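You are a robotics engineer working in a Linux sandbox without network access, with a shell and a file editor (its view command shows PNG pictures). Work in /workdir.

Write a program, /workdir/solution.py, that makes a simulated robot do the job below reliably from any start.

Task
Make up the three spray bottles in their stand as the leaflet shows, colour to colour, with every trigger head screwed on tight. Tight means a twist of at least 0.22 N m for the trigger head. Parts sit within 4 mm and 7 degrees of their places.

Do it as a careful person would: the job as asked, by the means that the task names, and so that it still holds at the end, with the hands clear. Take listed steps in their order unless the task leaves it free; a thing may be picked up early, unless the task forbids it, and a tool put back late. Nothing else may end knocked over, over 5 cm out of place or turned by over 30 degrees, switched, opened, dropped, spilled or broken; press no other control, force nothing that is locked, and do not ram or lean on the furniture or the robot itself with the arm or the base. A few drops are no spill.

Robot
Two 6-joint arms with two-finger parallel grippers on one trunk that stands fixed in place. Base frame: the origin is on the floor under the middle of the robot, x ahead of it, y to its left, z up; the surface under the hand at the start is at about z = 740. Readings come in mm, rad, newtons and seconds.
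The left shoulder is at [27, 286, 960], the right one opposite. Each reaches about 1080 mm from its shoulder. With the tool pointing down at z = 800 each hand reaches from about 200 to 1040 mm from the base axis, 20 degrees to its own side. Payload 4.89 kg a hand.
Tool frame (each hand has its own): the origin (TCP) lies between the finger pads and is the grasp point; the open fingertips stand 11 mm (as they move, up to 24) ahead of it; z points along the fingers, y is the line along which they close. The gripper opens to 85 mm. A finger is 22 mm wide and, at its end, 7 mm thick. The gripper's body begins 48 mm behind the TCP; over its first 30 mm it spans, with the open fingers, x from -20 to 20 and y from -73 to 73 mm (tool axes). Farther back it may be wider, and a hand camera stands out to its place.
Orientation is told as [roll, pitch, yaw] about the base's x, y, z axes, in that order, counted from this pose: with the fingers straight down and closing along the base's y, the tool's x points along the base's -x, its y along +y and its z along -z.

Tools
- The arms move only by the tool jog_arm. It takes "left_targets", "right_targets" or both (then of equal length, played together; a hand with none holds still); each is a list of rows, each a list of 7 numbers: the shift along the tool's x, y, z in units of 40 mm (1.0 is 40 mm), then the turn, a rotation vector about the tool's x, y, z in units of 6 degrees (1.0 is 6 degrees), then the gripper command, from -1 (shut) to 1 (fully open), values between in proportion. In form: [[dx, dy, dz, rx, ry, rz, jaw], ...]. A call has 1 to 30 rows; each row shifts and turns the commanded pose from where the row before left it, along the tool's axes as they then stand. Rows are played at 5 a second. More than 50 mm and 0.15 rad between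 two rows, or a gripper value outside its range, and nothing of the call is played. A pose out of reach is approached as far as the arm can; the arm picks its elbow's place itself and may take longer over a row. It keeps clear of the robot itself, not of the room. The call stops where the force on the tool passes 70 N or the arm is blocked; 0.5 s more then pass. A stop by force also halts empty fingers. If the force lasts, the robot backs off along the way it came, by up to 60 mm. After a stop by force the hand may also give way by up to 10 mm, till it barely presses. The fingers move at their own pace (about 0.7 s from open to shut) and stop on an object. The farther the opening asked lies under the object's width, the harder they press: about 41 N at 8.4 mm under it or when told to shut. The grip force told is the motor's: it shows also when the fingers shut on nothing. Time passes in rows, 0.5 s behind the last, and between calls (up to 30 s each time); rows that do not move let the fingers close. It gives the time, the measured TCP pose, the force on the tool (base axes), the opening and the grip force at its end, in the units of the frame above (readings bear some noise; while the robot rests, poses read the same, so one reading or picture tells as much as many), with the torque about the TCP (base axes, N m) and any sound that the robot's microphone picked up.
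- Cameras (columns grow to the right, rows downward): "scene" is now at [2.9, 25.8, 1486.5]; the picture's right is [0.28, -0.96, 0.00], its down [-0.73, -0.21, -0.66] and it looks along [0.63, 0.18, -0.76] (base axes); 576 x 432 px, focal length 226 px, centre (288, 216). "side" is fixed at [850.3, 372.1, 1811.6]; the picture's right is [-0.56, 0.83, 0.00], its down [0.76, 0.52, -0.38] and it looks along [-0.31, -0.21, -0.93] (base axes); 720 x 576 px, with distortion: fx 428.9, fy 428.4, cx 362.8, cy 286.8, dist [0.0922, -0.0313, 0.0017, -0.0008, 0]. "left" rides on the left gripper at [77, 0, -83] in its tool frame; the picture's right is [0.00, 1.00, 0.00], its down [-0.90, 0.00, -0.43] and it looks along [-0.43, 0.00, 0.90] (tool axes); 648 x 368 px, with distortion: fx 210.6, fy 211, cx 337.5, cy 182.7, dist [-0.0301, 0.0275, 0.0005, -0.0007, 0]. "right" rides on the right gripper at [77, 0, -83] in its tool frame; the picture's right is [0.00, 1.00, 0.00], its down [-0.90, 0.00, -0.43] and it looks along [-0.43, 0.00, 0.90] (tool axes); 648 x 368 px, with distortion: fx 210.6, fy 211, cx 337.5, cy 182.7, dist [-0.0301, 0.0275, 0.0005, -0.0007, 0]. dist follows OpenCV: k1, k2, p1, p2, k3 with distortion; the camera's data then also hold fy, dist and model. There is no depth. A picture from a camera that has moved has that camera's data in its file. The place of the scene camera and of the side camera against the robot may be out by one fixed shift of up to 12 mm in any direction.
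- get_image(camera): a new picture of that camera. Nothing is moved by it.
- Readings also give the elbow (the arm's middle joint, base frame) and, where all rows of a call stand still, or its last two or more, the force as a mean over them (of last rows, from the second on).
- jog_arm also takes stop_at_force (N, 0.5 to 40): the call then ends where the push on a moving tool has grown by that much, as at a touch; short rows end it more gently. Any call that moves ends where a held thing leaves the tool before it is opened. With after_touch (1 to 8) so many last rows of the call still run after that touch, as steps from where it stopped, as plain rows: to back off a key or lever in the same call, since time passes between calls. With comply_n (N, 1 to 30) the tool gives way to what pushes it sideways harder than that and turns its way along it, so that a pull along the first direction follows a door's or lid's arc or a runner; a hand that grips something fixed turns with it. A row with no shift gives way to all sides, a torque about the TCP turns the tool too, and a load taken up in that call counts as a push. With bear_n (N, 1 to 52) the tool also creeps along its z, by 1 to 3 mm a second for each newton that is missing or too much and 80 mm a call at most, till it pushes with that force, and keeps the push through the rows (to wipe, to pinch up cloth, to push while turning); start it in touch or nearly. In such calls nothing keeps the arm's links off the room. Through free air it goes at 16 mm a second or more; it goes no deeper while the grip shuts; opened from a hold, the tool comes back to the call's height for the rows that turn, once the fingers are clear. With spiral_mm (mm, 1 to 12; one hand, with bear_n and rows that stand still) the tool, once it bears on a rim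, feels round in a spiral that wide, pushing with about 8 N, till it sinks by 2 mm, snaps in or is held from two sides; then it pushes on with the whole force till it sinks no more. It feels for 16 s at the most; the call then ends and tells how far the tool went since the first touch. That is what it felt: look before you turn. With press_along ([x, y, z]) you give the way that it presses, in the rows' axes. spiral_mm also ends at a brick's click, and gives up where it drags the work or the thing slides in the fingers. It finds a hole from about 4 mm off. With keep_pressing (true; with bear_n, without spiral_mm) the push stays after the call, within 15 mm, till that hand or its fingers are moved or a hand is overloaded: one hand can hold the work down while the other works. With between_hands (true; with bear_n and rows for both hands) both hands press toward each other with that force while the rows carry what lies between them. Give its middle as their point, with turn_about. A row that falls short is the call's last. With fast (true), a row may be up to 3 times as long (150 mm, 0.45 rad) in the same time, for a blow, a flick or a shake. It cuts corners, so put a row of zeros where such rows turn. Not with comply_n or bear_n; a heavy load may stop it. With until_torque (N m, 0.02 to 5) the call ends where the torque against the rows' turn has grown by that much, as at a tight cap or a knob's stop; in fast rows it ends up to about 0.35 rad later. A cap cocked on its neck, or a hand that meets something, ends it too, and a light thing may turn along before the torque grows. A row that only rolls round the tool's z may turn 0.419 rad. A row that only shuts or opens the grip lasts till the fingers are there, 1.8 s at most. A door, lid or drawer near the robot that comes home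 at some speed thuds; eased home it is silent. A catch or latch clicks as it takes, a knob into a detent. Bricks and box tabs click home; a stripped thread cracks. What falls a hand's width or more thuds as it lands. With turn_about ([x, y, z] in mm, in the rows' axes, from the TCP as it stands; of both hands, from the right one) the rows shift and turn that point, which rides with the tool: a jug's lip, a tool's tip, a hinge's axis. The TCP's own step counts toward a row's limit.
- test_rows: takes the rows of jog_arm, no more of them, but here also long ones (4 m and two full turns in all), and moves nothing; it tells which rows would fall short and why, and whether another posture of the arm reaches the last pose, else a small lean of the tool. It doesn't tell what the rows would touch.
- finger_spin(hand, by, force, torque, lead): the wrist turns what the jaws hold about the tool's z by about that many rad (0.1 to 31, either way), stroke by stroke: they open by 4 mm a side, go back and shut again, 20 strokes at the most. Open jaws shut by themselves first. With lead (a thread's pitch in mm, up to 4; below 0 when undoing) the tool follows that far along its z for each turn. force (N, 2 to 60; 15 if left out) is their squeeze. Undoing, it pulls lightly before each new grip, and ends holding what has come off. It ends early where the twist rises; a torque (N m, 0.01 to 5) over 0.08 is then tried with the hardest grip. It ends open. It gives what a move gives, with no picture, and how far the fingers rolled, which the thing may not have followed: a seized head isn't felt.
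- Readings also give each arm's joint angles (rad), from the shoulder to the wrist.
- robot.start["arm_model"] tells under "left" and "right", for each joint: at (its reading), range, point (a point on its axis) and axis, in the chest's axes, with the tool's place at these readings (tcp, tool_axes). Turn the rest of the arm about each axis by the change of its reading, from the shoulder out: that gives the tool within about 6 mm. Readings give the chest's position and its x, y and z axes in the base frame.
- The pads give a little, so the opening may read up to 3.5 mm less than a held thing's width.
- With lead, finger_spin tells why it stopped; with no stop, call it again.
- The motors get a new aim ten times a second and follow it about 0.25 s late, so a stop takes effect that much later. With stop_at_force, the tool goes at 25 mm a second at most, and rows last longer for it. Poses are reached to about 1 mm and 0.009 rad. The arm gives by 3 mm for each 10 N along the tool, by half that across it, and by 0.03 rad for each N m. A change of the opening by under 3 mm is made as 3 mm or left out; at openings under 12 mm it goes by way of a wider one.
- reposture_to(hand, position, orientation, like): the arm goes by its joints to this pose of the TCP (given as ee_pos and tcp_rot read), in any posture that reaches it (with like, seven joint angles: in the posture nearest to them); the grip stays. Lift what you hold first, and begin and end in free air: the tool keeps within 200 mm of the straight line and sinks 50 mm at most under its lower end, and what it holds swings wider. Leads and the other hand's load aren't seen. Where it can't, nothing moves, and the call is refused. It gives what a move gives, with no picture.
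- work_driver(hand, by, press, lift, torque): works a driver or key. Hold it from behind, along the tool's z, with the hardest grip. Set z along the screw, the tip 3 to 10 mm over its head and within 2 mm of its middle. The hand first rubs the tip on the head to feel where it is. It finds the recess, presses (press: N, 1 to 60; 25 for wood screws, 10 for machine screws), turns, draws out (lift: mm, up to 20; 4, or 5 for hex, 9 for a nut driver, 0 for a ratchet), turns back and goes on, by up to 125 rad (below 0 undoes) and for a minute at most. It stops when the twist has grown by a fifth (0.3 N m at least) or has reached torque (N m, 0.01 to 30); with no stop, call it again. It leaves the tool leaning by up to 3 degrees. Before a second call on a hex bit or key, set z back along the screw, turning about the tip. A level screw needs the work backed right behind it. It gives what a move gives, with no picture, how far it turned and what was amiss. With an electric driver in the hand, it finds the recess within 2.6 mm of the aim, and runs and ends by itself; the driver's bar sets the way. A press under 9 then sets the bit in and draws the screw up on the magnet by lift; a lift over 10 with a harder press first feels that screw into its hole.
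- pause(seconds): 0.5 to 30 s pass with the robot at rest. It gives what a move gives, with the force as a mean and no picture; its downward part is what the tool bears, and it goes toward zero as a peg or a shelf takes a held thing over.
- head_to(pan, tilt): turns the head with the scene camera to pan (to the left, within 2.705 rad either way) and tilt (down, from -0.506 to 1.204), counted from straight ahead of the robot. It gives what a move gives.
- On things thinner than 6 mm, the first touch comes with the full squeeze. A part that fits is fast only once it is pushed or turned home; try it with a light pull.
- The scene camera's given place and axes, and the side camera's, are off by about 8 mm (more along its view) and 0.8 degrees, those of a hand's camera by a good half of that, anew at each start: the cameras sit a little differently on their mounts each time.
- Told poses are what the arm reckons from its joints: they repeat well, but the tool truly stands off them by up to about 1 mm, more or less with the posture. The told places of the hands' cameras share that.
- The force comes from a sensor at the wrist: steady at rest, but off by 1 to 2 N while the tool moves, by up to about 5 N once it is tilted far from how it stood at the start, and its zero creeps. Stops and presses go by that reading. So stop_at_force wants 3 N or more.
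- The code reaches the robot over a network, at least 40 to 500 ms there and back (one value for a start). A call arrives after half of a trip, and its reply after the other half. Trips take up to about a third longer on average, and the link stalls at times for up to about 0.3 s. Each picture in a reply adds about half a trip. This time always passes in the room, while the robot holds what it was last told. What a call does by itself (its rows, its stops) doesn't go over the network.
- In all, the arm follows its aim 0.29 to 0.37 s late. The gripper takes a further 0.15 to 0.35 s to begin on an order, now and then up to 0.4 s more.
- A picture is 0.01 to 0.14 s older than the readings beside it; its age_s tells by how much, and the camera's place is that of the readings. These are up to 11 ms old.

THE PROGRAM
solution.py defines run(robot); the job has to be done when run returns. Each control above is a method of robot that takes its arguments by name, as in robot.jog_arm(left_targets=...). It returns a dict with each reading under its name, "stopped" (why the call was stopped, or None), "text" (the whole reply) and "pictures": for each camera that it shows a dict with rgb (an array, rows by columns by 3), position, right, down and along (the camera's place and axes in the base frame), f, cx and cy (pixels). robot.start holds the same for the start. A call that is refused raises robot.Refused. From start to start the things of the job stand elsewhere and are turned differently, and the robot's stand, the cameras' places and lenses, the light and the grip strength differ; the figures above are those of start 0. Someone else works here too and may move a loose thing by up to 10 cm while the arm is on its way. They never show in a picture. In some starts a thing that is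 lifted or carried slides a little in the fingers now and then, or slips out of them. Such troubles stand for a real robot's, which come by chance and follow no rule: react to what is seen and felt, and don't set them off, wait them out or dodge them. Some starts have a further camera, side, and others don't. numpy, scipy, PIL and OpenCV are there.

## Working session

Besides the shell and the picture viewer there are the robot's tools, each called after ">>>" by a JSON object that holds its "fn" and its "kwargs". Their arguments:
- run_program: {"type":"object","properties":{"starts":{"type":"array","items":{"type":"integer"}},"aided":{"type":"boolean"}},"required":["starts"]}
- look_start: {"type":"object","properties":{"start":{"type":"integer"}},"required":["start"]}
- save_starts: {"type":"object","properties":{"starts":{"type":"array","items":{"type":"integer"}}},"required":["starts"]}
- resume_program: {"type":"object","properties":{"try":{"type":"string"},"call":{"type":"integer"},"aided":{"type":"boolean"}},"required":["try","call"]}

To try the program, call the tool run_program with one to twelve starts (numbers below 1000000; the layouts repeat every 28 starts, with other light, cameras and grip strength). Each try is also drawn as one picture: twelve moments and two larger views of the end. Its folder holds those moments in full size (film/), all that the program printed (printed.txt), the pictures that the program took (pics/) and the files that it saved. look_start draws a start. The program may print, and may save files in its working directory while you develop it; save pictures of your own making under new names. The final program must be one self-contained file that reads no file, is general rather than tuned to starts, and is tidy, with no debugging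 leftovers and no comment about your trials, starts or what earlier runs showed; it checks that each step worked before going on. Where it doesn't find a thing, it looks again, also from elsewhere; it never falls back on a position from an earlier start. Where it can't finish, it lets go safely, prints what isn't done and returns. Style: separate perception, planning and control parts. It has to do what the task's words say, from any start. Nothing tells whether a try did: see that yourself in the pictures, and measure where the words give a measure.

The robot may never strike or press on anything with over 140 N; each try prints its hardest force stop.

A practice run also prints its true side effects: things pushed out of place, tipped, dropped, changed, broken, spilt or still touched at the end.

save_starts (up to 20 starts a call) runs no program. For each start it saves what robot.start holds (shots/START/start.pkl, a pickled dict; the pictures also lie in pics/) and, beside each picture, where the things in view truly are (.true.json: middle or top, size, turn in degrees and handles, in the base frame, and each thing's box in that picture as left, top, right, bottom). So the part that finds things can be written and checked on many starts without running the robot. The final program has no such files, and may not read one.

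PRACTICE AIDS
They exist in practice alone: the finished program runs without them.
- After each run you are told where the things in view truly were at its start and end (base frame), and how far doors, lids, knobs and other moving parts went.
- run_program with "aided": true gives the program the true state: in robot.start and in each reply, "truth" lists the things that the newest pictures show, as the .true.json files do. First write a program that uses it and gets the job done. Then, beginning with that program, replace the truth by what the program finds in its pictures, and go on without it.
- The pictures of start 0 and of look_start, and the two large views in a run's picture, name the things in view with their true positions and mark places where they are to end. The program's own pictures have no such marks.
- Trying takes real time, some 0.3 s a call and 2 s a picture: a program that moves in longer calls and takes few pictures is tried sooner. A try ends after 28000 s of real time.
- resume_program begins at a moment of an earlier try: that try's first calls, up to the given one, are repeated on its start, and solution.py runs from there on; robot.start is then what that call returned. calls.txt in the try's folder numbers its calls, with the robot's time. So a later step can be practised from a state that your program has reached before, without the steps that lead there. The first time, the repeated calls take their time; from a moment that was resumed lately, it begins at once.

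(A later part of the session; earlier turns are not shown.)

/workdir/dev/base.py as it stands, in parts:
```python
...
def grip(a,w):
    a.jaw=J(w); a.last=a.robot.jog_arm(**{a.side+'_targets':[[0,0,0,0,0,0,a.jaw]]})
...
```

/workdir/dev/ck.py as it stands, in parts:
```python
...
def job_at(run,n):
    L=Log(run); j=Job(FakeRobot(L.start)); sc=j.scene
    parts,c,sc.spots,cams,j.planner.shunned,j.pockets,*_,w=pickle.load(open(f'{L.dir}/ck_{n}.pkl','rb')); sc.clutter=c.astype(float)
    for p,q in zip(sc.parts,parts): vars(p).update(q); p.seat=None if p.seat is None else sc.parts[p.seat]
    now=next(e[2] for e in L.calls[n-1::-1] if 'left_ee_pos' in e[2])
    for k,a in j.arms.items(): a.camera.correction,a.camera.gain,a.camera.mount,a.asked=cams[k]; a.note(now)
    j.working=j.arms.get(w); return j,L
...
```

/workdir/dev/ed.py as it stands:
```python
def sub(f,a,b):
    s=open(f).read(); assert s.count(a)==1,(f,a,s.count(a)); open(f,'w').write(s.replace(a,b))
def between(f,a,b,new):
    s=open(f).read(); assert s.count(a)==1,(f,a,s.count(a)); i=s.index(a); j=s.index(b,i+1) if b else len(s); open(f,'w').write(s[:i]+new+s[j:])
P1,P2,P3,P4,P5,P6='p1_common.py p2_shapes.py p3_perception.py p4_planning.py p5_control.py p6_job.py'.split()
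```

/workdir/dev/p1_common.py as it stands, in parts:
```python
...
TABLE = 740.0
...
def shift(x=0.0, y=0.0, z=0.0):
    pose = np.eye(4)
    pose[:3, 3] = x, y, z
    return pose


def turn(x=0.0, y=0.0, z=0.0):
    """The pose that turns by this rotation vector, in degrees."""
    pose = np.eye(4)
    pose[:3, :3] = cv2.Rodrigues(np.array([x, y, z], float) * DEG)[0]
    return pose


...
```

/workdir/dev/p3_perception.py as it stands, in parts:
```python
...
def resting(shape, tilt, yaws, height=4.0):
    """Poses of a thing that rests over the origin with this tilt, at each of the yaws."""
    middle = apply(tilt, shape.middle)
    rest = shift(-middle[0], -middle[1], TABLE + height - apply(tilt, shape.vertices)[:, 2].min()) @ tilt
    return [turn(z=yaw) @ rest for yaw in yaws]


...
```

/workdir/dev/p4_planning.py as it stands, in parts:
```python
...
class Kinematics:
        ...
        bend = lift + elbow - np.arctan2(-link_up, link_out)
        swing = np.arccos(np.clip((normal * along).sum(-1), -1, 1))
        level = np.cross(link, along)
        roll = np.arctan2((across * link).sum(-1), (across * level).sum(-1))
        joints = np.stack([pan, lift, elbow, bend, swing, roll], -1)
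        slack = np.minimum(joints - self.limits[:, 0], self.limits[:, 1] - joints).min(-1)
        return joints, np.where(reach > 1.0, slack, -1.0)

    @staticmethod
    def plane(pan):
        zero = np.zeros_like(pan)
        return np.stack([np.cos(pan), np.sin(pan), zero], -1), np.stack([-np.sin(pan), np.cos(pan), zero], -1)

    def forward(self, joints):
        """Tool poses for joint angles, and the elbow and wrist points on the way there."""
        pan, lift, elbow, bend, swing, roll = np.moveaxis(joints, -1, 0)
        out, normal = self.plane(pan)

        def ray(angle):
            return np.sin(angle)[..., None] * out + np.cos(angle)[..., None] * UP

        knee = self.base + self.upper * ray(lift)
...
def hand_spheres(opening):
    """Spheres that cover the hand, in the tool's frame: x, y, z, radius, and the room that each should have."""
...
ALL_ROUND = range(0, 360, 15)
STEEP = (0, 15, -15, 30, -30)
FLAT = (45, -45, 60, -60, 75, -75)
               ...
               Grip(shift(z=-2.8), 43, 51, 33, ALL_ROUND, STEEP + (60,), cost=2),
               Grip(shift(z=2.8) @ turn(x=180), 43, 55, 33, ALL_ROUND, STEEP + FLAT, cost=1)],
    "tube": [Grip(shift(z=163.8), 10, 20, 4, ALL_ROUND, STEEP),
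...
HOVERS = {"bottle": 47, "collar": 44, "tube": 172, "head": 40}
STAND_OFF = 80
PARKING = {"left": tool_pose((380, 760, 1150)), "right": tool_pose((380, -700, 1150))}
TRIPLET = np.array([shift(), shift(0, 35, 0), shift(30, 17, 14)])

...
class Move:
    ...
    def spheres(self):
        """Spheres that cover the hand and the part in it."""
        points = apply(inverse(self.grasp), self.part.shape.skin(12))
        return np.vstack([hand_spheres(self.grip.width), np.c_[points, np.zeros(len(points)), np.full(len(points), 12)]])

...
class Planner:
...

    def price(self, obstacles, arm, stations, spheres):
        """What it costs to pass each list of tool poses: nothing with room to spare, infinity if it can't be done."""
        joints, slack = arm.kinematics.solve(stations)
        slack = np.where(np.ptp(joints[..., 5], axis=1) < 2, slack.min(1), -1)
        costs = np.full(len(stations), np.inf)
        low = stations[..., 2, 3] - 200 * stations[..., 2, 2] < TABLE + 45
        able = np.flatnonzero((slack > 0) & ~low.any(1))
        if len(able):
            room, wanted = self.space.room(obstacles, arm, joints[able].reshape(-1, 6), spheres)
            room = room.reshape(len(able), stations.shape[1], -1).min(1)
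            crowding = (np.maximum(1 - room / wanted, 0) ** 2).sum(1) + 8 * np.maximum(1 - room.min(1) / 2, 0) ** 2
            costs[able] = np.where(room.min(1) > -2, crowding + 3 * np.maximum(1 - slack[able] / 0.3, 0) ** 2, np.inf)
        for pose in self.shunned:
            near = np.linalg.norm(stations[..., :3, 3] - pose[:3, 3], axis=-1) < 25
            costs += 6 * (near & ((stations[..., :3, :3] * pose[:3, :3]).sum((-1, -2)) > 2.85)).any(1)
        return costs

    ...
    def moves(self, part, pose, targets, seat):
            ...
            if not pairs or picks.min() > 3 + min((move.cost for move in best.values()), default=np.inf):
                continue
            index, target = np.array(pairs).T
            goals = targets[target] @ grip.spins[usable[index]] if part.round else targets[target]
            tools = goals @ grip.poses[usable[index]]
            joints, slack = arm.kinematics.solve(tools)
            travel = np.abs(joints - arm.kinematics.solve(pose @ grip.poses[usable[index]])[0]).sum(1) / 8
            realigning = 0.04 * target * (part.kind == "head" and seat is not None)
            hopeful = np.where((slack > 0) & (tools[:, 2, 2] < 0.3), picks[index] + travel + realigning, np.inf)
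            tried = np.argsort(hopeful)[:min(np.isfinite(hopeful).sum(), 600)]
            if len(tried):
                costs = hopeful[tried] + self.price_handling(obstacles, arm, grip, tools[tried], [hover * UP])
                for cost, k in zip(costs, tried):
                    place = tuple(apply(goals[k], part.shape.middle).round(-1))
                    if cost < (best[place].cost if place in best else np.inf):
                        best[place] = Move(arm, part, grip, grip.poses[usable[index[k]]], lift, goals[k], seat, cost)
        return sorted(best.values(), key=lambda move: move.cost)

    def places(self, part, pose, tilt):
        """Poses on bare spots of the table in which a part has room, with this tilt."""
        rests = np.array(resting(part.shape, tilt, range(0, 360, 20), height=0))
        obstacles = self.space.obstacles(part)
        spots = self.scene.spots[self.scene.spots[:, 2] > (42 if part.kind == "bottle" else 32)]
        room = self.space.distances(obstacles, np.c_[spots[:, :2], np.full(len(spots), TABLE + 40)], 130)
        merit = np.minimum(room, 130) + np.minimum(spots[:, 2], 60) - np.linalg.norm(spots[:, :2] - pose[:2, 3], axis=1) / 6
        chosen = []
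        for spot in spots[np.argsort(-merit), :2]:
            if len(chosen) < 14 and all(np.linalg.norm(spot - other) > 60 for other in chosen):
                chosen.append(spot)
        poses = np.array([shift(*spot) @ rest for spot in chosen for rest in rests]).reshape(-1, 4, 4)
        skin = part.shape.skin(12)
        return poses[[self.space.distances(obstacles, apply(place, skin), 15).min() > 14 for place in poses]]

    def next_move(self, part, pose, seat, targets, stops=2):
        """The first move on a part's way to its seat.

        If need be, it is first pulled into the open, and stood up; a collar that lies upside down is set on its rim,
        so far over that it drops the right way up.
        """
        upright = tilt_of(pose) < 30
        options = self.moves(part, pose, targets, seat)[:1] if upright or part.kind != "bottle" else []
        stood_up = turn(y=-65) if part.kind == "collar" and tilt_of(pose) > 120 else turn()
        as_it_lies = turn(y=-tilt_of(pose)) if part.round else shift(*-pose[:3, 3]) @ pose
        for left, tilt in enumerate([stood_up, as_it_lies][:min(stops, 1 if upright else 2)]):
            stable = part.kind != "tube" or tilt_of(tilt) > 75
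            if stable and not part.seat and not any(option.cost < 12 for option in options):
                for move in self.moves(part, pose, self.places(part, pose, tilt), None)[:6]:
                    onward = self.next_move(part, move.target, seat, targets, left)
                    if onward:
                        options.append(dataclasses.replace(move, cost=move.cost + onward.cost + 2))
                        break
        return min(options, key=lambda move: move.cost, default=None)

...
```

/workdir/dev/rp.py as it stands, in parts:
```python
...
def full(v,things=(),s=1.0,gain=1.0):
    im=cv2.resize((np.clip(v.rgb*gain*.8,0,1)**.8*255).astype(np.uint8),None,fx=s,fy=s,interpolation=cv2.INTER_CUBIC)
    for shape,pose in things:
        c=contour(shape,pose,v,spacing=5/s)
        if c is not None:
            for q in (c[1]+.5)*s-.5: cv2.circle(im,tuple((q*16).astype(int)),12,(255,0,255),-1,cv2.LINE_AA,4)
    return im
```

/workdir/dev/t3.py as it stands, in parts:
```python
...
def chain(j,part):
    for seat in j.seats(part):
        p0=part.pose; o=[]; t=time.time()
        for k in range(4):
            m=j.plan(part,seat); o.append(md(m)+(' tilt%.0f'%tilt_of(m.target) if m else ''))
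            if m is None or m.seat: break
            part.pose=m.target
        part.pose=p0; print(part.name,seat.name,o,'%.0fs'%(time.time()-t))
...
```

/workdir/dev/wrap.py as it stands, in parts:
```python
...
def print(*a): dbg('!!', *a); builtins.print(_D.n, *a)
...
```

View /workdir/dev/m.png

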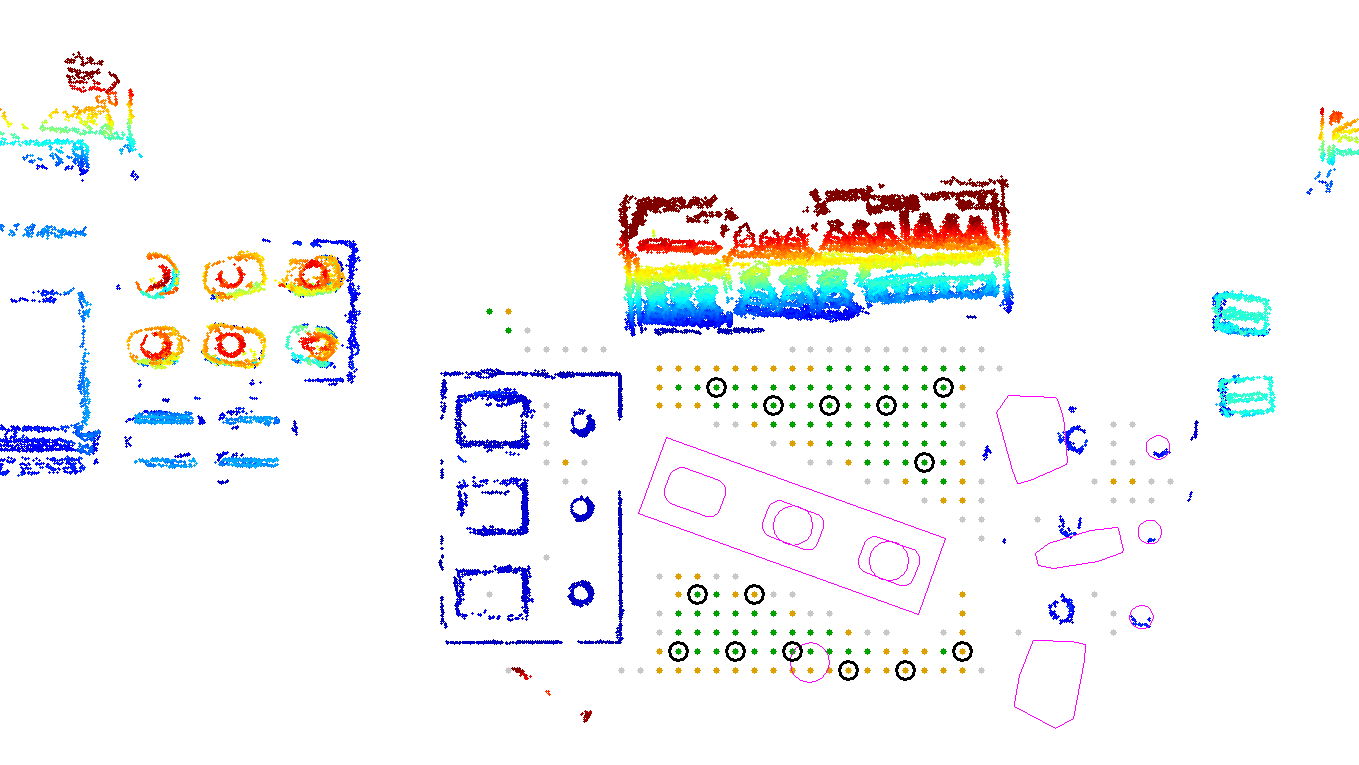

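```bash
cd /workdir/dev; python3 - <<'E'
from ed import *
between(P4,"        low = stations[..., 2, 3] - 200","        for pose in self.shunned:",'''        able = np.flatnonzero((slack > 0) & self.above_table(stations, spheres).all(1))
        room = np.full((len(able), 1), np.inf)
        for station in range(stations.shape[1]):
            if len(able):
                here, wanted = self.space.room(obstacles, arm, joints[able, station], spheres)
                able, room = able[here.min(1) > -2], np.minimum(room, here)[here.min(1) > -2]
        if len(able):
            crowding = (np.maximum(1 - room / wanted, 0) ** 2).sum(1) + 8 * np.maximum(1 - room.min(1) / 2, 0) ** 2
            costs[able] = crowding + 3 * np.maximum(1 - slack[able] / 0.3, 0) ** 2
''')
sub(P4,'''    def price(self, obstacles''','''    @staticmethod
    def above_table(poses, spheres):
        """A quick test of whether the hand stays out of the table in these poses."""
        return (poses[..., 2, :3] @ spheres[:, :3].T - spheres[:, 3]).min(-1) + poses[..., 2, 3] > TABLE - 2

    def price(self, obstacles''')
sub(P4,'''            hopeful = np.where((slack > 0) & (tools[:, 2, 2] < 0.3), picks''','''            possible = (slack > 0) & (tools[:, 2, 2] < 0.3) & self.above_table(tools, hand_spheres(grip.opening))
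            hopeful = np.where(possible, picks''')
sub(P4,"    def places(self, part, pose, tilt):\n        \"\"\"Poses on bare spots of the table in which a part has room, with this tilt.\"\"\"\n        rests = np.array(resting(part.shape, tilt, range(0, 360, 20), height=0))",
"    def places(self, part, pose, tilt):\n        \"\"\"Poses on bare spots of the table in which a part has room, with this tilt.\"\"\"\n        rests = np.array(resting(part.shape, tilt, range(0, 360, 20), height=15 * (tilt is TIPPING)))")
sub(P4,"stood_up = turn(y=-65) if","stood_up = TIPPING if")
sub(P4,"STAND_OFF = 80\n","STAND_OFF = 80\nTIPPING = turn(y=-66)\n")
sub(P4,"43, 55, 33, ALL_ROUND, STEEP + FLAT, cost=1)","43, 55, 33, ALL_ROUND, STEEP + FLAT + (67, -67), cost=1)")
E
cat > t4.py <<'E'
from t3 import *
for n in (520,571,662,721,789):
    j,L=job_at('026_start54',n); c=[c for c in j.scene.collars if not c.done][0]; j.planner.shunned=[]
    if n==520: c.pose=shift(517,239,746)@turn(x=180)
    print(n,c.middle,end=' '); chain(j,c)
E
OMP_NUM_THREADS=1 python3 t4.py
```

```text
520 [517. 239. 746.] collar red bottle ['l g2 L135 c6.5 ->[549 112] tilt66', 'l g0 L15 c0.7 tilt0'] 5s
571 [264.53  51.06 749.08] collar red bottle ['l g2 L135 c6.0 ->[276  70] tilt66', 'l g0 L15 c0.9 tilt0'] 6s
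662 [339.26 112.51 744.6 ] collar red bottle ['l g2 L135 c8.9 ->[276 196] tilt66', 'l g0 L30 c1.2 tilt0'] 4s
721 [233.88 -22.08 749.6 ] collar red bottle ['l g2 L135 c5.9 ->[276  70] tilt66', 'l g0 L15 c0.9 tilt0'] 6s
789 [339.   111.82 747.02] collar red bottle ['l g2 L135 c8.1 ->[276 196] tilt66', 'l g0 L30 c1.2 tilt0'] 3s
```

```bash
cd /workdir/dev; cat resume.txt; cat build.sh; wc -l p*.py; ./build.sh dev; ls /workdir/runs | tail -20; free -m
```

```text
024_start50 565
024_start54 520
#!/bin/sh
# ./build.sh -> clean solution ; ./build.sh dev -> with recording wrapper
cd /workdir/dev; cat p[0-9]_*.py > ../solution.py; [ "$1" = dev ] && cat wrap.py >> ../solution.py
python -m py_compile ../solution.py && wc -l ../solution.py; rm -rf ../__pycache__
    90 p1_common.py
   130 p2_shapes.py
   616 p3_perception.py
   432 p4_planning.py
   117 p5_control.py
   543 p6_job.py
    38 pl.py
  1966 total
2032 ../solution.py
020_start0
021_start0
022_start0
022_start1
022_start2
022_start8
023_start0
023_start1
023_start2
023_start8
024_start32
024_start37
024_start39
024_start40
024_start50
024_start53
024_start54
024_start55
025_start50
026_start54
               total        used        free      shared  buff/cache   available
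Mem:            3984         383        3480          13         352        3601
Swap:              0           0           0
```

```bash
cd /workdir/dev; cat p1_common.py p2_shapes.py p3_perception.py
```

```text
"""Makes up three spray bottles in their stand: bottles, collars, dip tubes, trigger heads.

Parts of this file: geometry and part shapes, perception, planning, control, the job.
Lengths are in mm; a pose is a 4 x 4 matrix in the robot's base frame.
"""
import contextlib
import copy
import dataclasses
import functools
import itertools

import cv2
import numpy as np
from scipy import ndimage
from scipy.optimize import least_squares, linear_sum_assignment
from scipy.spatial import ConvexHull, cKDTree
from scipy.spatial.transform import Rotation

# ======================================================================================
# Geometry
# ======================================================================================

TABLE = 740.0
TABLE_EDGE = 185.0
UP = np.array([0.0, 0.0, 1.0])
DEG = np.pi / 180
PINCH = 16.0


def shift(x=0.0, y=0.0, z=0.0):
    pose = np.eye(4)
    pose[:3, 3] = x, y, z
    return pose


def turn(x=0.0, y=0.0, z=0.0):
    """The pose that turns by this rotation vector, in degrees."""
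    pose = np.eye(4)
    pose[:3, :3] = cv2.Rodrigues(np.array([x, y, z], float) * DEG)[0]
    return pose


def inverse(pose):
    return np.linalg.inv(pose)


def apply(pose, points):
    return np.asarray(points, float) @ pose[:3, :3].T + pose[:3, 3]


def unit(vectors):
    return vectors / np.maximum(np.linalg.norm(vectors, axis=-1, keepdims=True), 1e-12)


def wrap(degrees, period=360.0):
    return (degrees + period / 2) % period - period / 2


def yaw_of(pose):
    return np.arctan2(pose[1, 0] - pose[0, 1], pose[0, 0] + pose[1, 1]) / DEG


def tilt_of(pose):
    return np.arccos(np.clip(pose[2, 2], -1, 1)) / DEG


def rotation_between(a, b):
    """The rotation vector from pose a to pose b, in degrees about the axes of a."""
    return Rotation.from_matrix(a[:3, :3].T @ b[:3, :3]).as_rotvec() / DEG


def gap(a, b):
    """How far apart two poses are, in mm and in degrees."""
    return np.linalg.norm(a[:3, 3] - b[:3, 3]), np.linalg.norm(rotation_between(a, b))


def blend(a, b, share):
    place = a[:3, 3] + share * (b[:3, 3] - a[:3, 3])
    return shift(*(place - a[:3, 3])) @ a @ turn(*(share * rotation_between(a, b)))


def tool_pose(place, yaw=0.0, pitch=0.0, roll=0.0):
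    """A pose of the tool; with no angles the fingers point straight down."""
    return shift(*place) @ turn(z=yaw) @ turn(y=pitch) @ turn(x=roll) @ turn(y=180)


def fingertip(opening):
    """How far the fingertips stand ahead of the TCP: they swing on links as they close."""
    return np.sqrt(57.15 ** 2 - (opening / 2 - 5.5) ** 2) - 32.6



# ======================================================================================
# Shapes of the parts and of the gripper, as sets of convex pieces
# ======================================================================================

COLOURS = ("red", "blue", "green")


def outline(half_x, half_y, corner, z):
    """Points round a rectangle with round corners."""
    angles = (np.arange(32) + 0.5) * np.pi / 16
    flat = np.c_[np.cos(angles), np.sin(angles)]
    return np.c_[np.sign(flat) * [half_x - corner, half_y - corner] + corner * flat, np.full(32, z)]


def lathe(*sections):
    """A round piece from (radius, height) pairs."""
    return np.vstack([outline(radius, radius, radius, z) for radius, z in sections])


def block(xs, ys, zs):
    return np.array(list(itertools.product(xs, ys, zs)), float)


def slab(half_width, *profile):
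    """A flat piece from the (y, z) points of its side."""
    return np.array([(x, y, z) for x in (-half_width, half_width) for y, z in profile], float)


class Shape:
    """A rigid thing: convex pieces, each with a colour. Its front looks along its -y.

    A piece without a colour isn't looked for; a "hidden" one only covers what lies behind it.
    """

    def __init__(self, *pieces):
        self.colours = np.array([colour for colour, _ in pieces])
        self.pieces = [points for _, points in pieces]
        self.vertices = np.vstack(self.pieces)
        self.starts = np.cumsum([0] + [len(points) for points in self.pieces])
        self.middles = np.array([points.mean(0) for points in self.pieces])
        self.middle = (self.vertices.min(0) + self.vertices.max(0)) / 2
        self.radius = np.linalg.norm(self.vertices - self.middle, axis=1).max()

    def planes(self):
        return [np.unique(ConvexHull(points).equations.round(5), axis=0) for points in self.pieces]

    def distances(self, points):
        """How far each point lies outside each piece; below zero inside."""
        return np.stack([(points @ planes[:, :3].T + planes[:, 3]).max(1) for planes in self.planes], 1)

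    def lattice(self, step, border=0.0):
        low, high = self.vertices.min(0) - border, self.vertices.max(0) + border
        axes = [np.linspace(a, b, int((b - a) / step) + 2) for a, b in zip(low, high)]
        return np.stack(np.meshgrid(*axes), -1).reshape(-1, 3)

    @functools.cache
    def skin(self, step):
        """Points on the surface, about a step apart."""
        found = []
        for points in self.pieces:
            for a, b, c in points[ConvexHull(points).simplices]:
                count = int(max(np.linalg.norm([a - b, b - c, c - a], axis=1)) / step * 2) + 1
                u, v = np.triu_indices(count + 1)
                found.append(a + np.outer(u, b - a) / count + np.outer(count - v, c - a) / count)
        found = thinned(np.vstack(found), step)
        return found[self.distances(found).min(1) > -0.5]


def thinned(points, step):
    """One of the points from each cube of this size."""
    return points[np.unique(np.round(points[:, :3] / step), axis=0, return_index=True)[1]]


def bottle_shape(colour):
    body = [outline(28.6, 16.5, 12.5, 0), outline(32.4, 20.9, 12.8, 3.2), outline(32.4, 20.9, 12.8, 93.6),
            outline(28.8, 17.8, 12.2, 108), outline(24.2, 17, 15.3, 118), lathe((16, 128))]
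    return Shape((colour, np.vstack(body)), (colour, lathe((16, 128), (13.4, 138))),
                 (colour, lathe((17.4, 138.3), (17.4, 141.3))), (colour, lathe((13.4, 141.3), (13.4, 172))))


def head_shape(colour):
    core = slab(12.3, (-48.7, 66.7), (18.4, 66.7), (32.8, 48.9), (27.9, 40.1), (-16.9, 40.1), (-48.7, 47.4))
    faces = slab(13.8, (-47.2, 65.2), (17.7, 65.2), (31, 48.8), (27, 41.6), (-16.7, 41.6), (-47.2, 48.6))
    trigger = slab(6, (-42, 46), (-32, 43.5), (-38.7, 25.8), (-55.3, 6.6), (-57.5, 8), (-49.7, 27))
    return Shape((colour, np.vstack([core, faces])), ("white", lathe((17.5, 0), (17.5, 22), (11, 29))),
                 ("white", lathe((11, 29), (11, 40))), ("white", block((-7, 7), (-63.6, -48.7), (49.4, 64.7))),
                 ("white", trigger))


def collar_shape():
    rims = lathe((22, -5.8), (20.5, 5.8), (16, -5.8), (14.5, 5.8))[::2].reshape(4, 16, 3)
    return Shape(*[("yellow", np.vstack(rims[:, [i - 1, i]])) for i in range(16)])


def stand_shape():
    long, short = (slab(length, (inner, 13), (inner + 4.4, 13), (inner + 4.4, 45.4), (inner, 42.5))
                   for length, inner in ((38.2, 23.3), (27.5, 34.0)))
    walls = [apply(shift(x) @ turn(z=yaw), wall) for x in POCKETS
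             for wall, yaw in ((long, 0), (short, 90), (long, 180), (short, 270))]
    return Shape(("", block((-165, 165), (-45, 45), (0, 13))), *[("black", wall) for wall in walls])


POCKETS = (-115.0, 0.0, 115.0)
SEAT_HEIGHTS = {"bottle": 13.0, "collar": 146.0, "tube": 13.3, "head": 159.7}
THREAD_PITCH = 3.0
STAND = stand_shape()
COLLAR = collar_shape()
BOTTLES = {colour: bottle_shape(colour) for colour in COLOURS}
HEADS = {colour: head_shape(colour) for colour in COLOURS}
TUBE = Shape(("white", lathe((2.8, 0), (2.8, 143))), ("white", lathe((2.8, 143), (9.5, 151), (9.5, 159.5))),
             ("white", lathe((13, 159.5), (13, 161.3))), ("white", lathe((4.8, 161.3), (4.8, 174))))
TUBE_TOP = Shape(*[("white", piece) for piece in TUBE.pieces[2:]])
COLLAR_ON_NECK = Shape(*zip(COLLAR.colours, COLLAR.pieces), ("hidden", lathe((13.4, -5), (13.4, 26))))


@functools.cache
def gripper_shape(opening):
    """The fingers, their links and the palm, in the tool's frame."""
    half, tip = opening / 2, fingertip(opening)
    pad = block((-11, 11), (half, half + 7), (tip - 37, tip))
    back = slab(7.5, (half + 7, tip - 2), (half + 13, tip - 6), (half + 14, tip - 45), (half + 2, tip - 45))
    knuckle = slab(13, (half + 1, tip - 38), (half + 15, tip - 36), (half + 31, tip - 46), (half + 31, tip - 54),
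                   (half + 1, tip - 50))
    inner = slab(19.5, (half + 1, tip - 42), (half + 10, tip - 38), (half + 14, tip - 48), (19, -88), (7, -82))
    outer = slab(13, (half + 31, tip - 46), (half + 20, tip - 46), (30, -92), (72, -84))
    sides = [piece * (1, side, 1) for piece in (pad, back, knuckle, inner, outer) for side in (1, -1)]
    return Shape(*[("black", piece) for piece in sides + [block((-26, 26), (-30, 30), (-95, -72))]])


# ======================================================================================
# Perception
# ======================================================================================

class Camera:
    """A hand camera: its lens, its colour balance, and how it really sits on its mount."""

    def __init__(self, picture):
        self.size = picture["rgb"].shape[1::-1]
        self.lens = np.array([[picture["f"], 0, picture["cx"] - 0.5], [0, picture["fy"], picture["cy"] - 0.5], [0, 0, 1]])
        self.maps = cv2.initUndistortRectifyMap(self.lens, np.array(picture["dist"], float), None, self.lens,
                                                self.size, cv2.CV_32FC1)
        self.field = cv2.remap(np.ones(self.size[::-1], np.float32), *self.maps, cv2.INTER_LINEAR) > 0.99
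        self.mount = None
        self.correction = np.eye(4)
        self.gain = np.ones(3, np.float32)

    def rays(self, pixels):
        return np.c_[pixels, np.ones(len(pixels))] @ np.linalg.inv(self.lens).T

    def calibrate(self, views):
        """Finds the mount's error from features that the views share, and balances the colours."""
        sift, matcher = cv2.SIFT_create(1200, contrastThreshold=0.02), cv2.BFMatcher()
        features = []
        for view in views:
            points, marks = sift.detectAndCompute(cv2.cvtColor(view.raw, cv2.COLOR_RGB2GRAY), view.clear.astype(np.uint8))
            features.append((unit(self.rays(np.array([point.pt for point in points]) - 0.25)), marks))
        pairs = [(i, j, *features[i][0][best.queryIdx], *features[j][0][best.trainIdx])
                 for i, j in itertools.combinations(range(len(views)), 2) if gap(views[i].told, views[j].told)[0] > 60
                 for best, second in matcher.knnMatch(features[i][1], features[j][1], k=2)
                 if best.distance < 0.75 * second.distance]
        pairs, told = np.array(pairs), np.array([view.told for view in views])

        def misses(error, pairs):
            poses = told @ shift(*error[:3]) @ turn(*error[3:] / 20)
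            first, second = poses[pairs[:, 0].astype(int)], poses[pairs[:, 1].astype(int)]
            a = np.einsum("nij,nj->ni", first[:, :3, :3], pairs[:, 2:5])
            b = np.einsum("nij,nj->ni", second[:, :3, :3], pairs[:, 5:])
            line = unit(second[:, :3, 3] - first[:, :3, 3])
            across_a, across_b = np.cross(line, a), np.cross(line, b)
            return self.lens[0, 0] * (across_a * b).sum(1) / np.sqrt((across_a ** 2 + across_b ** 2).sum(1))

        error = np.zeros(6)
        for gate, scale in (8, 1.5), (2, 0.4), (1, 0.25):
            kept = pairs[np.abs(misses(error, pairs)) < gate]
            error = least_squares(lambda e: np.r_[misses(e, kept), 0.02 * e], error, loss="cauchy", f_scale=scale).x
        self.correction = shift(*error[:3]) @ turn(*error[3:] / 20)
        self.mount = np.mean([inverse(view.tool) @ view.told for view in views], axis=0)

        pixels = np.vstack([view.raw[view.clear][::17] for view in views]).astype(np.float32) + 1
        level = pixels.mean(1)
        pale = pixels[(np.ptp(pixels, axis=1) < 0.22 * level) & (level > np.median(level)) & (pixels.max(1) < 245)]
        tint = np.median(pale / pale.mean(1, keepdims=True), axis=0)
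        self.gain = 1 / (tint * np.percentile(level, 90))


class View:
    """A picture without distortion, with the pose of its camera and of the tool."""

    def __init__(self, camera, picture, tool, opening):
        self.camera, self.tool = camera, tool
        self.raw = cv2.remap(picture["rgb"], *camera.maps, cv2.INTER_CUBIC)
        axes = np.column_stack([picture["right"], picture["down"], picture["along"]])
        self.told = shift(*picture["position"])
        self.told[:3, :3] = Rotation.from_matrix(axes).as_matrix()
        self.opening = round(opening)
        self.settle()

    def settle(self):
        """Takes over the camera's calibration."""
        if self.camera.mount is not None:
            self.tool = self.told @ inverse(self.camera.mount)
        self.pose = self.told @ self.camera.correction
        self.eye = self.pose[:3, 3]
        self.matrix = self.camera.lens @ inverse(self.pose)[:3]
        border = 12 if self.camera.mount is None else 2
        self.framed = np.pad(self.camera.field & ~self.cover(gripper_shape(self.opening), self.tool, border), 1)

    @property
    def clear(self):
        """The pixels that show the room, and not the gripper."""
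        return self.framed[1:-1, 1:-1]

    @property
    @functools.lru_cache(8)
    def rgb(self):
        return self.raw.astype(np.float32) * self.camera.gain

    def without(self, shape, pose):
        """The same picture, leaving out what a thing in this pose covers."""
        view = copy.copy(self)
        view.framed = np.pad(self.clear & ~self.cover(shape, pose, 3), 1)
        return view

    def told_in(self, frame):
        """The same picture, with all poses told in this frame."""
        view = copy.copy(self)
        view.tool, view.pose, view.matrix = inverse(frame) @ self.tool, inverse(frame) @ self.pose, self.matrix @ frame
        view.eye = view.pose[:3, 3]
        return view

    def project(self, points):
        """Pixels of points, and their depths."""
        image = points @ self.matrix[:, :3].T + self.matrix[:, 3]
        return image[..., :2] / np.maximum(image[..., 2:], 1.0), image[..., 2]

    def cover(self, shape, pose, border):
        """The pixels that a thing covers."""
        mask = np.zeros(self.raw.shape[:2], np.uint8)
        pixels = np.clip(self.project(apply(pose, shape.vertices))[0], -3000, 3000)
        for piece in np.split(np.round(pixels).astype(np.int32), shape.starts[1:-1]):
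            cv2.fillConvexPoly(mask, cv2.convexHull(piece), 1)
        return cv2.dilate(mask, cv2.getStructuringElement(cv2.MORPH_ELLIPSE, (2 * border + 1,) * 2)) > 0

    def shows(self, pixels):
        """Whether these pixels lie in the picture and clear of the gripper."""
        columns, rows = np.moveaxis(np.round(np.clip(pixels, -1, self.camera.size)).astype(int), -1, 0)
< truncated lines 340-575 >
...front, the colours from left to right, and how sure that is."""
    readings = []
    for front in (pose, pose @ turn(z=180)):
        scores = np.zeros((3, 3))
        for pocket, x in enumerate(POCKETS):
            mark = apply(front, block(x + np.arange(-18, 19, 6), (-28,), (23, 26, 29)))
            wall = apply(front, block((x - 33, x + 33), (-28,), (23, 29)))
            total, weights = np.zeros(3), 1e-6
            for view in views:
                spots, beside = view.project(mark)[0], view.project(wall)[0]
                sight = view.eye - mark.mean(0)
                height = -unit(sight) @ front[:3, 1] * 20 * view.camera.lens[0, 0] / np.linalg.norm(sight)
                if height > 2 and view.shows(np.vstack([spots, beside])).all():
                    weight = (height / 5) ** 2 * sample(view.likeness("black"), beside[None]).mean() ** 2
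                    levels = np.log(np.median(sample(view.rgb, spots[None])[0], axis=0)[[0, 2, 1]] + 0.02)
                    total += weight * np.clip((1.5 * (levels - levels.mean()) - 0.35) / 0.2, -1, 1)
                    weights += weight
            scores[pocket] = total / max(weights, 1.0)
        for order in itertools.permutations(range(3)):
            as_in_leaflet = 1.5 * (order == (0, 1, 2))
            readings.append((scores[range(3), order].sum() + as_in_leaflet, front, [COLOURS[i] for i in order]))
    readings.sort(key=lambda reading: -reading[0])
    return readings[0][1], readings[0][2], readings[0][0] - readings[1][0]


class Part:
    """One of the things of the job. Its pose is None while it isn't known; a head is turned so far down its thread."""

    def __init__(self, kind, colour, shape):
        self.kind, self.colour, self.shape = kind, colour, shape
        self.name = f"{colour} {kind}" if colour in COLOURS else kind
        self.round = kind in ("collar", "tube")
        self.pose = None
        self.last_seen = np.array([520, 150, TABLE])
        self.seat = None
        self.turned = 0.0
        self.rounds = 0
        self.done = False
        self.dropped = False
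        self.troubles = 0

    def lose(self, near, dropped=False):
        self.pose, self.seat, self.last_seen = None, None, np.array(near)
        self.dropped |= dropped

    @property
    def middle(self):
        return apply(self.pose, self.shape.middle)

    def rests(self):
        """The ways in which it can stand or lie."""
        yaws = np.arange(0, 360, 15)
        ways = {"stand": [(turn(), np.arange(0, 180, 5))],
                "bottle": [(turn(), yaws[:12]), (turn(x=90), yaws), (turn(y=90), yaws)],
                "collar": [(turn(), [0]), (turn(x=90), yaws[::2])],
                "tube": [(turn(x=86.4), np.arange(0, 360, 4))],
                "head": [(turn(y=tilt), yaws) for tilt in (0, 94, -94, 180)]}[self.kind]
        return [pose for tilt, angles in ways for pose in resting(self.shape, tilt, angles, 4 * (self.kind != "stand"))]

    def template(self):
        """Points within its coloured pieces, and points just round them."""
        lattice = np.random.default_rng(0).permutation(self.shape.lattice(self.shape.radius / 40 + 0.6, border=10))
        distances = self.shape.distances(lattice)[:, self.shape.colours == self.colour].min(1)
        labelled = (self.kind == "bottle") & (np.abs(lattice[:, 2] - 63) < 30)
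        return lattice[(distances < -0.5) & ~labelled][:90], lattice[np.abs(distances - 7) < 2][:150]


class Scene:
    """What the robot knows of the table: the parts, points on everything else, and bare spots."""

    AREA = (150, -560), (1000, 950)
    GOOD = {"stand": 0.5, "bottle": 0.42, "collar": 0.52, "tube": 0.28, "head": 0.4}
    FAIR = {"stand": 0.3, "bottle": 0.25, "collar": 0.25, "tube": 0.15, "head": 0.22}

    def __init__(self):
        self.stand = Part("stand", "black", STAND)
        self.bottles = {colour: Part("bottle", colour, BOTTLES[colour]) for colour in COLOURS}
        self.heads = {colour: Part("head", colour, HEADS[colour]) for colour in COLOURS}
        self.collars = [Part("collar", "yellow", COLLAR) for _ in COLOURS]
        self.tubes = [Part("tube", "white", TUBE) for _ in COLOURS]
        self.parts = [self.stand, *self.bottles.values(), *self.heads.values(), *self.collars, *self.tubes]
        self.clutter = np.zeros((0, 6))
        self.spots = np.zeros((0, 3))

    def take_in(self, triplets, parts, area=AREA):
        """Notes what stands on the table, and looks there for these parts."""
        views = [triplet[0] for triplet in triplets] if len(triplets) > 1 else triplets[0]
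        self.clutter = np.vstack([self.clutter, relief(triplets)])
        self.sift_clutter()
        volume = Volume(views, *area)
        for part in parts:
            if self.search(part, views, volume):
                self.sift_clutter()

    def apart(self, points, border):
        """Which of these points lie farther than the border from every part."""
        free = np.ones(len(points), bool)
        for part in self.parts:
            if part.pose is not None:
                near = np.flatnonzero(np.linalg.norm(points - part.middle, axis=1) < part.shape.radius + border)
                free[near] &= part.shape.distances(apply(inverse(part.pose), points[near])).min(1) > border
        return free

    def sift_clutter(self):
        """Drops the points that, within their errors, lie on a part, and the lone ones."""
        for share in (0, 1, -1, 2, -2, 3, -3, 4, -4):
            self.clutter = self.clutter[self.apart(self.clutter[:, :3] + share * self.clutter[:, 3:], 5)]
        points = self.clutter[:, :3]
        self.clutter = self.clutter[cKDTree(points).query_ball_point(points, 10, return_length=True) > 3]

    def find_spots(self, views):
        """Places between the parts where the table shows no edge: x, y and the bare radius."""
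        low, size = np.array(self.AREA[0]), tuple(np.subtract(self.AREA[1], self.AREA[0]) // 3)
        plane = np.array([[3, 0, low[0]], [0, 3, low[1]], [0, 0, TABLE + 3], [0, 0, 1]])
        total = sum(view.flattened("edge", plane, size) for view in views)
        bare = ndimage.distance_transform_edt(total[..., 0] < 0.55 * total[..., 1]) * 3
        known = np.vstack([part.middle[:2] for part in self.parts if part.pose is not None])
        sides = ConvexHull(np.vstack([known, known.mean(0) + block((-20, 20), (-20, 20), (0,))[:, :2]])).equations
        rows, columns = np.nonzero(bare[::7, ::7] > 20)
        spots = np.c_[low + 21 * np.c_[columns, rows], bare[7 * rows, 7 * columns]]
        self.spots = spots[(spots[:, :2] @ sides[:, :2].T + sides[:, 2]).max(1) < spots[:, 2]]

    def flanges(self):
        """Poses of upright tubes under small, lone clusters of points at about a tube's height."""
        tops = self.clutter[np.abs(self.clutter[:, 2] - TABLE - 168) < 18, :3]
        tall = cKDTree(self.clutter[self.clutter[:, 2] > TABLE + 110, :2])
        for _ in range(8):
            if len(tops):
                inner, outer = (tall.query_ball_point(tops[:, :2], radius, return_length=True) for radius in (19, 50))
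                cluster = np.linalg.norm(tops[:, :2] - tops[np.argmax(4 * inner - 3 * outer), :2], axis=1) < 30
                yield shift(*np.median(tops[cluster], axis=0) - 160 * UP)
                tops = tops[~cluster]

    def search(self, part, views, volume):
        """Looks for a part anywhere in a volume. Tells whether it is found."""
        if part.kind == "tube" and self.choose(part, views, self.flanges()):
            return True
        guesses = volume.search(part)
        if part is self.stand and part.pose is not None:
            guesses = [guess @ turn(z=180 * (guess[:3, 0] @ part.pose[:3, 0] < 0)) for guess in guesses]
        return self.choose(part, views, guesses)

    def choose(self, part, views, guesses, tries=None):
        """Takes the guess that fits best, if it fits well, doesn't float and no other part is there."""
        def underside(pose):
            return apply(pose, part.shape.vertices)[:, 2].min()

        places, best = [], (None, self.GOOD[part.kind])
        tries = tries or (2 if part.kind in ("stand", "collar") else 6)
        for guess in guesses:
            middle = apply(guess, part.shape.middle)
            tried = sum(np.linalg.norm(middle - place) < part.shape.radius / 2 + 15 for place in places)
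            if tried < tries and len(places) < 42 and self.vacant(part, guess):
                places.append(middle)
                pose, mark = self.match(part, guess, nearest_views(views, middle, 7))
                if mark > best[1] and TABLE - 10 < underside(pose) < underside(guess) + 25 and self.vacant(part, pose):
                    best = pose, mark
        if best[0] is not None:
            self.set_pose(part, shift(z=max(TABLE - underside(best[0]), 0)) @ best[0])
        return best[0] is not None

    def vacant(self, part, pose):
        """Whether no other part of its colour is where this one would be."""
        middle = apply(pose, part.shape.middle)[None]
        return all(other.shape.distances(apply(inverse(other.pose), middle)).min() > 17 for other in self.parts
                   if other is not part and other.pose is not None and other.colour == part.colour and not part.seat)

    def set_pose(self, part, pose):
        """Notes where a part is; what sits on it has gone along."""
        if part.pose is not None:
            for other in self.parts:
                if other.seat is part:
                    self.set_pose(other, pose @ inverse(part.pose) @ other.pose)
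        part.pose = pose

    def match(self, part, guess, views):
        if part.kind == "stand":
            return fit(self.with_load(part), guess, views, (30, 30, 1, 0.1, 0.1, 10))
        if part.kind == "tube" and tilt_of(guess) < 10:
            return fit(part.shape, guess, views, (10, 10, 3, 0.4, 0.4, 1), pivot=apply(guess, (0, 0, 160)))
        pose, mark = fit(part.shape, guess, views)
        if part.kind == "collar" and part.dropped:
            ways = [(pose, mark), fit(part.shape, pose @ turn(x=180), views)]
            return max(ways, key=lambda way: way[1] - 0.025 * way[0][2, 2])
        if part.kind in ("bottle", "head") and tilt_of(pose) < (20 if part.seat else 8):
            upright = shift(*apply(pose, part.shape.middle)) @ turn(z=yaw_of(pose)) @ shift(*-part.shape.middle)
            upright, level_mark = fit(part.shape, upright, views, (5, 5, 5, 0.01, 0.01, 5), (3, 2, 2))
            if level_mark > mark - 0.15:
                return upright, max(mark, level_mark)
        return pose, mark

    def look_closely(self, part, triplet):
        """Refines a part's pose, or finds it nearby, and notes what lies round it. Tells whether it is found."""
        middle = part.middle[:2]
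        low = (np.linalg.norm(self.clutter[:, :2] - middle, axis=1) < part.shape.radius + 25) & (self.clutter[:, 2] < TABLE + 25)
        fresh = relief([triplet])
        self.clutter = np.vstack([self.clutter[~low], fresh[np.linalg.norm(fresh[:, :2] - middle, axis=1) < 200]])
        found = self.choose(part, triplet, [part.pose]) or self.search(part, triplet, Volume(triplet, middle - 220, middle + 220))
        self.sift_clutter()
        return found

    def still_there(self, part, view, earlier):
        """Whether a new view shows a part where the earlier ones did; if so, its pose is refined."""
        pose, mark = fit(part.shape, part.pose, [view], (1.5, 1.5, 0.7, 0.5, 0.5, 2), (8, 6, 4, 3, 2, 2))
        least = self.FAIR[part.kind] * (0.55 if part.kind == "tube" else 1)
        if mark < least or np.linalg.norm(apply(pose, part.shape.middle) - part.middle) > 3:
            return False
        return self.choose(part, [*earlier, view], [part.pose]) or True

    def with_load(self, part):
        """The shape of a part with what shows of the parts that sit on it."""
        pieces = list(zip(part.shape.colours, part.shape.pieces))
        for other in self.parts:
            if other.seat is part:
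                load = TUBE_TOP if other.kind == "tube" else self.with_load(other)
                pieces += zip(load.colours, [apply(inverse(part.pose) @ other.pose, piece) for piece in load.pieces])
        return Shape(*pieces)

    def sight_seat(self, seat, views):
        """Refines the pose of the stand, or of a bottle in it. Tells whether it is where it was, as far as they show."""
        neck = apply(seat.pose, (0, 0, 150))
        if seat is self.stand:
            pose, mark = fit(STAND, seat.pose, views, (3, 3, 0.5, 0.1, 0.1, 1.5))
        elif any(view.project(neck)[1] > 40 and view.shows(view.project(neck)[0]) for view in views):
            pose, mark = fit(self.with_load(seat), seat.pose, views, (3, 3, 0.7, 0.15, 0.15, 4), pivot=neck)
        else:
            return True
        if mark > 0.3:
            self.set_pose(seat, pose)
        return mark > 0.3

    def frame_shown(self, seat, views):
        """The base frame as views from the other arm show it, going by a seat: the arms don't agree to the millimetre."""
        pose, mark = fit(self.with_load(seat), seat.pose, views, (3, 3, 0.2, 0.05, 0.05, 0.05), axes=views[0].pose[:3, :3])
        return pose @ inverse(seat.pose) if mark > 0.3 else np.eye(4)

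    def sits(self, part, target, views):
        """Whether the views show a part on its seat, in the target's pose."""
        shape = {"collar": COLLAR_ON_NECK, "tube": TUBE_TOP}.get(part.kind, part.shape)
        pose, mark = fit(shape, target, views, (1.5, 1.5, 1, 0.5, 0.5, 3))
        return mark > self.FAIR[part.kind] and np.linalg.norm(apply(pose - target, shape.middle)) < 3.5


def held_grasp(part, grasp, views, squash=1.0):
    """The tool's pose in the frame of the part that it holds: as it was, unless the views plainly show a slide.

    The views are told in the tool's frame. The squash is the share of its width that the fingers leave to the part.
    """
    pressed, held = np.diag([1, squash, 1, 1]), inverse(grasp)
    axes = np.column_stack([np.cross((0, 1, 0), held[:3, 2]), (0, 1, 0), held[:3, 2]])

    def trial(drop, swing, play):
        guess = shift(z=PINCH) @ turn(y=swing) @ shift(z=-PINCH) @ held @ shift(z=-drop)
        pose, mark = fit(part.shape, pressed @ guess, views, play, (8, 6, 4, 3, 2, 2, 2), axes, (0, 0, PINCH))
        return inverse(pose @ inverse(pressed @ guess) @ guess), mark

    drops, step, play = {"bottle": ((0, 12), 7, (0.5, 0.3, 3, 0.3, 4, 0.5)), "collar": ((0, 6), 12, (2, 0.3, 3, 0.3, 6, 0.5)),
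                         "tube": ((0,), 3, (1, 0.5, 2, 1, 3, 0.5)), "head": ((0, 10, 20), 10, (3, 0.3, 4, 0.3, 6, 0.5))}[part.kind]
    swings = np.arange(-(30 // step), 30 // step + 1) * step
    kept, mark = trial(0, 0, (0.2, 0.2, 0.2, 0.1, 0.2, 0.3))
    moved, better = max((trial(drop, swing, play) for drop in drops for swing in swings), key=lambda result: result[1])
    return moved if better > max(mark + 0.12, Scene.FAIR[part.kind] + 0.1) else kept
```

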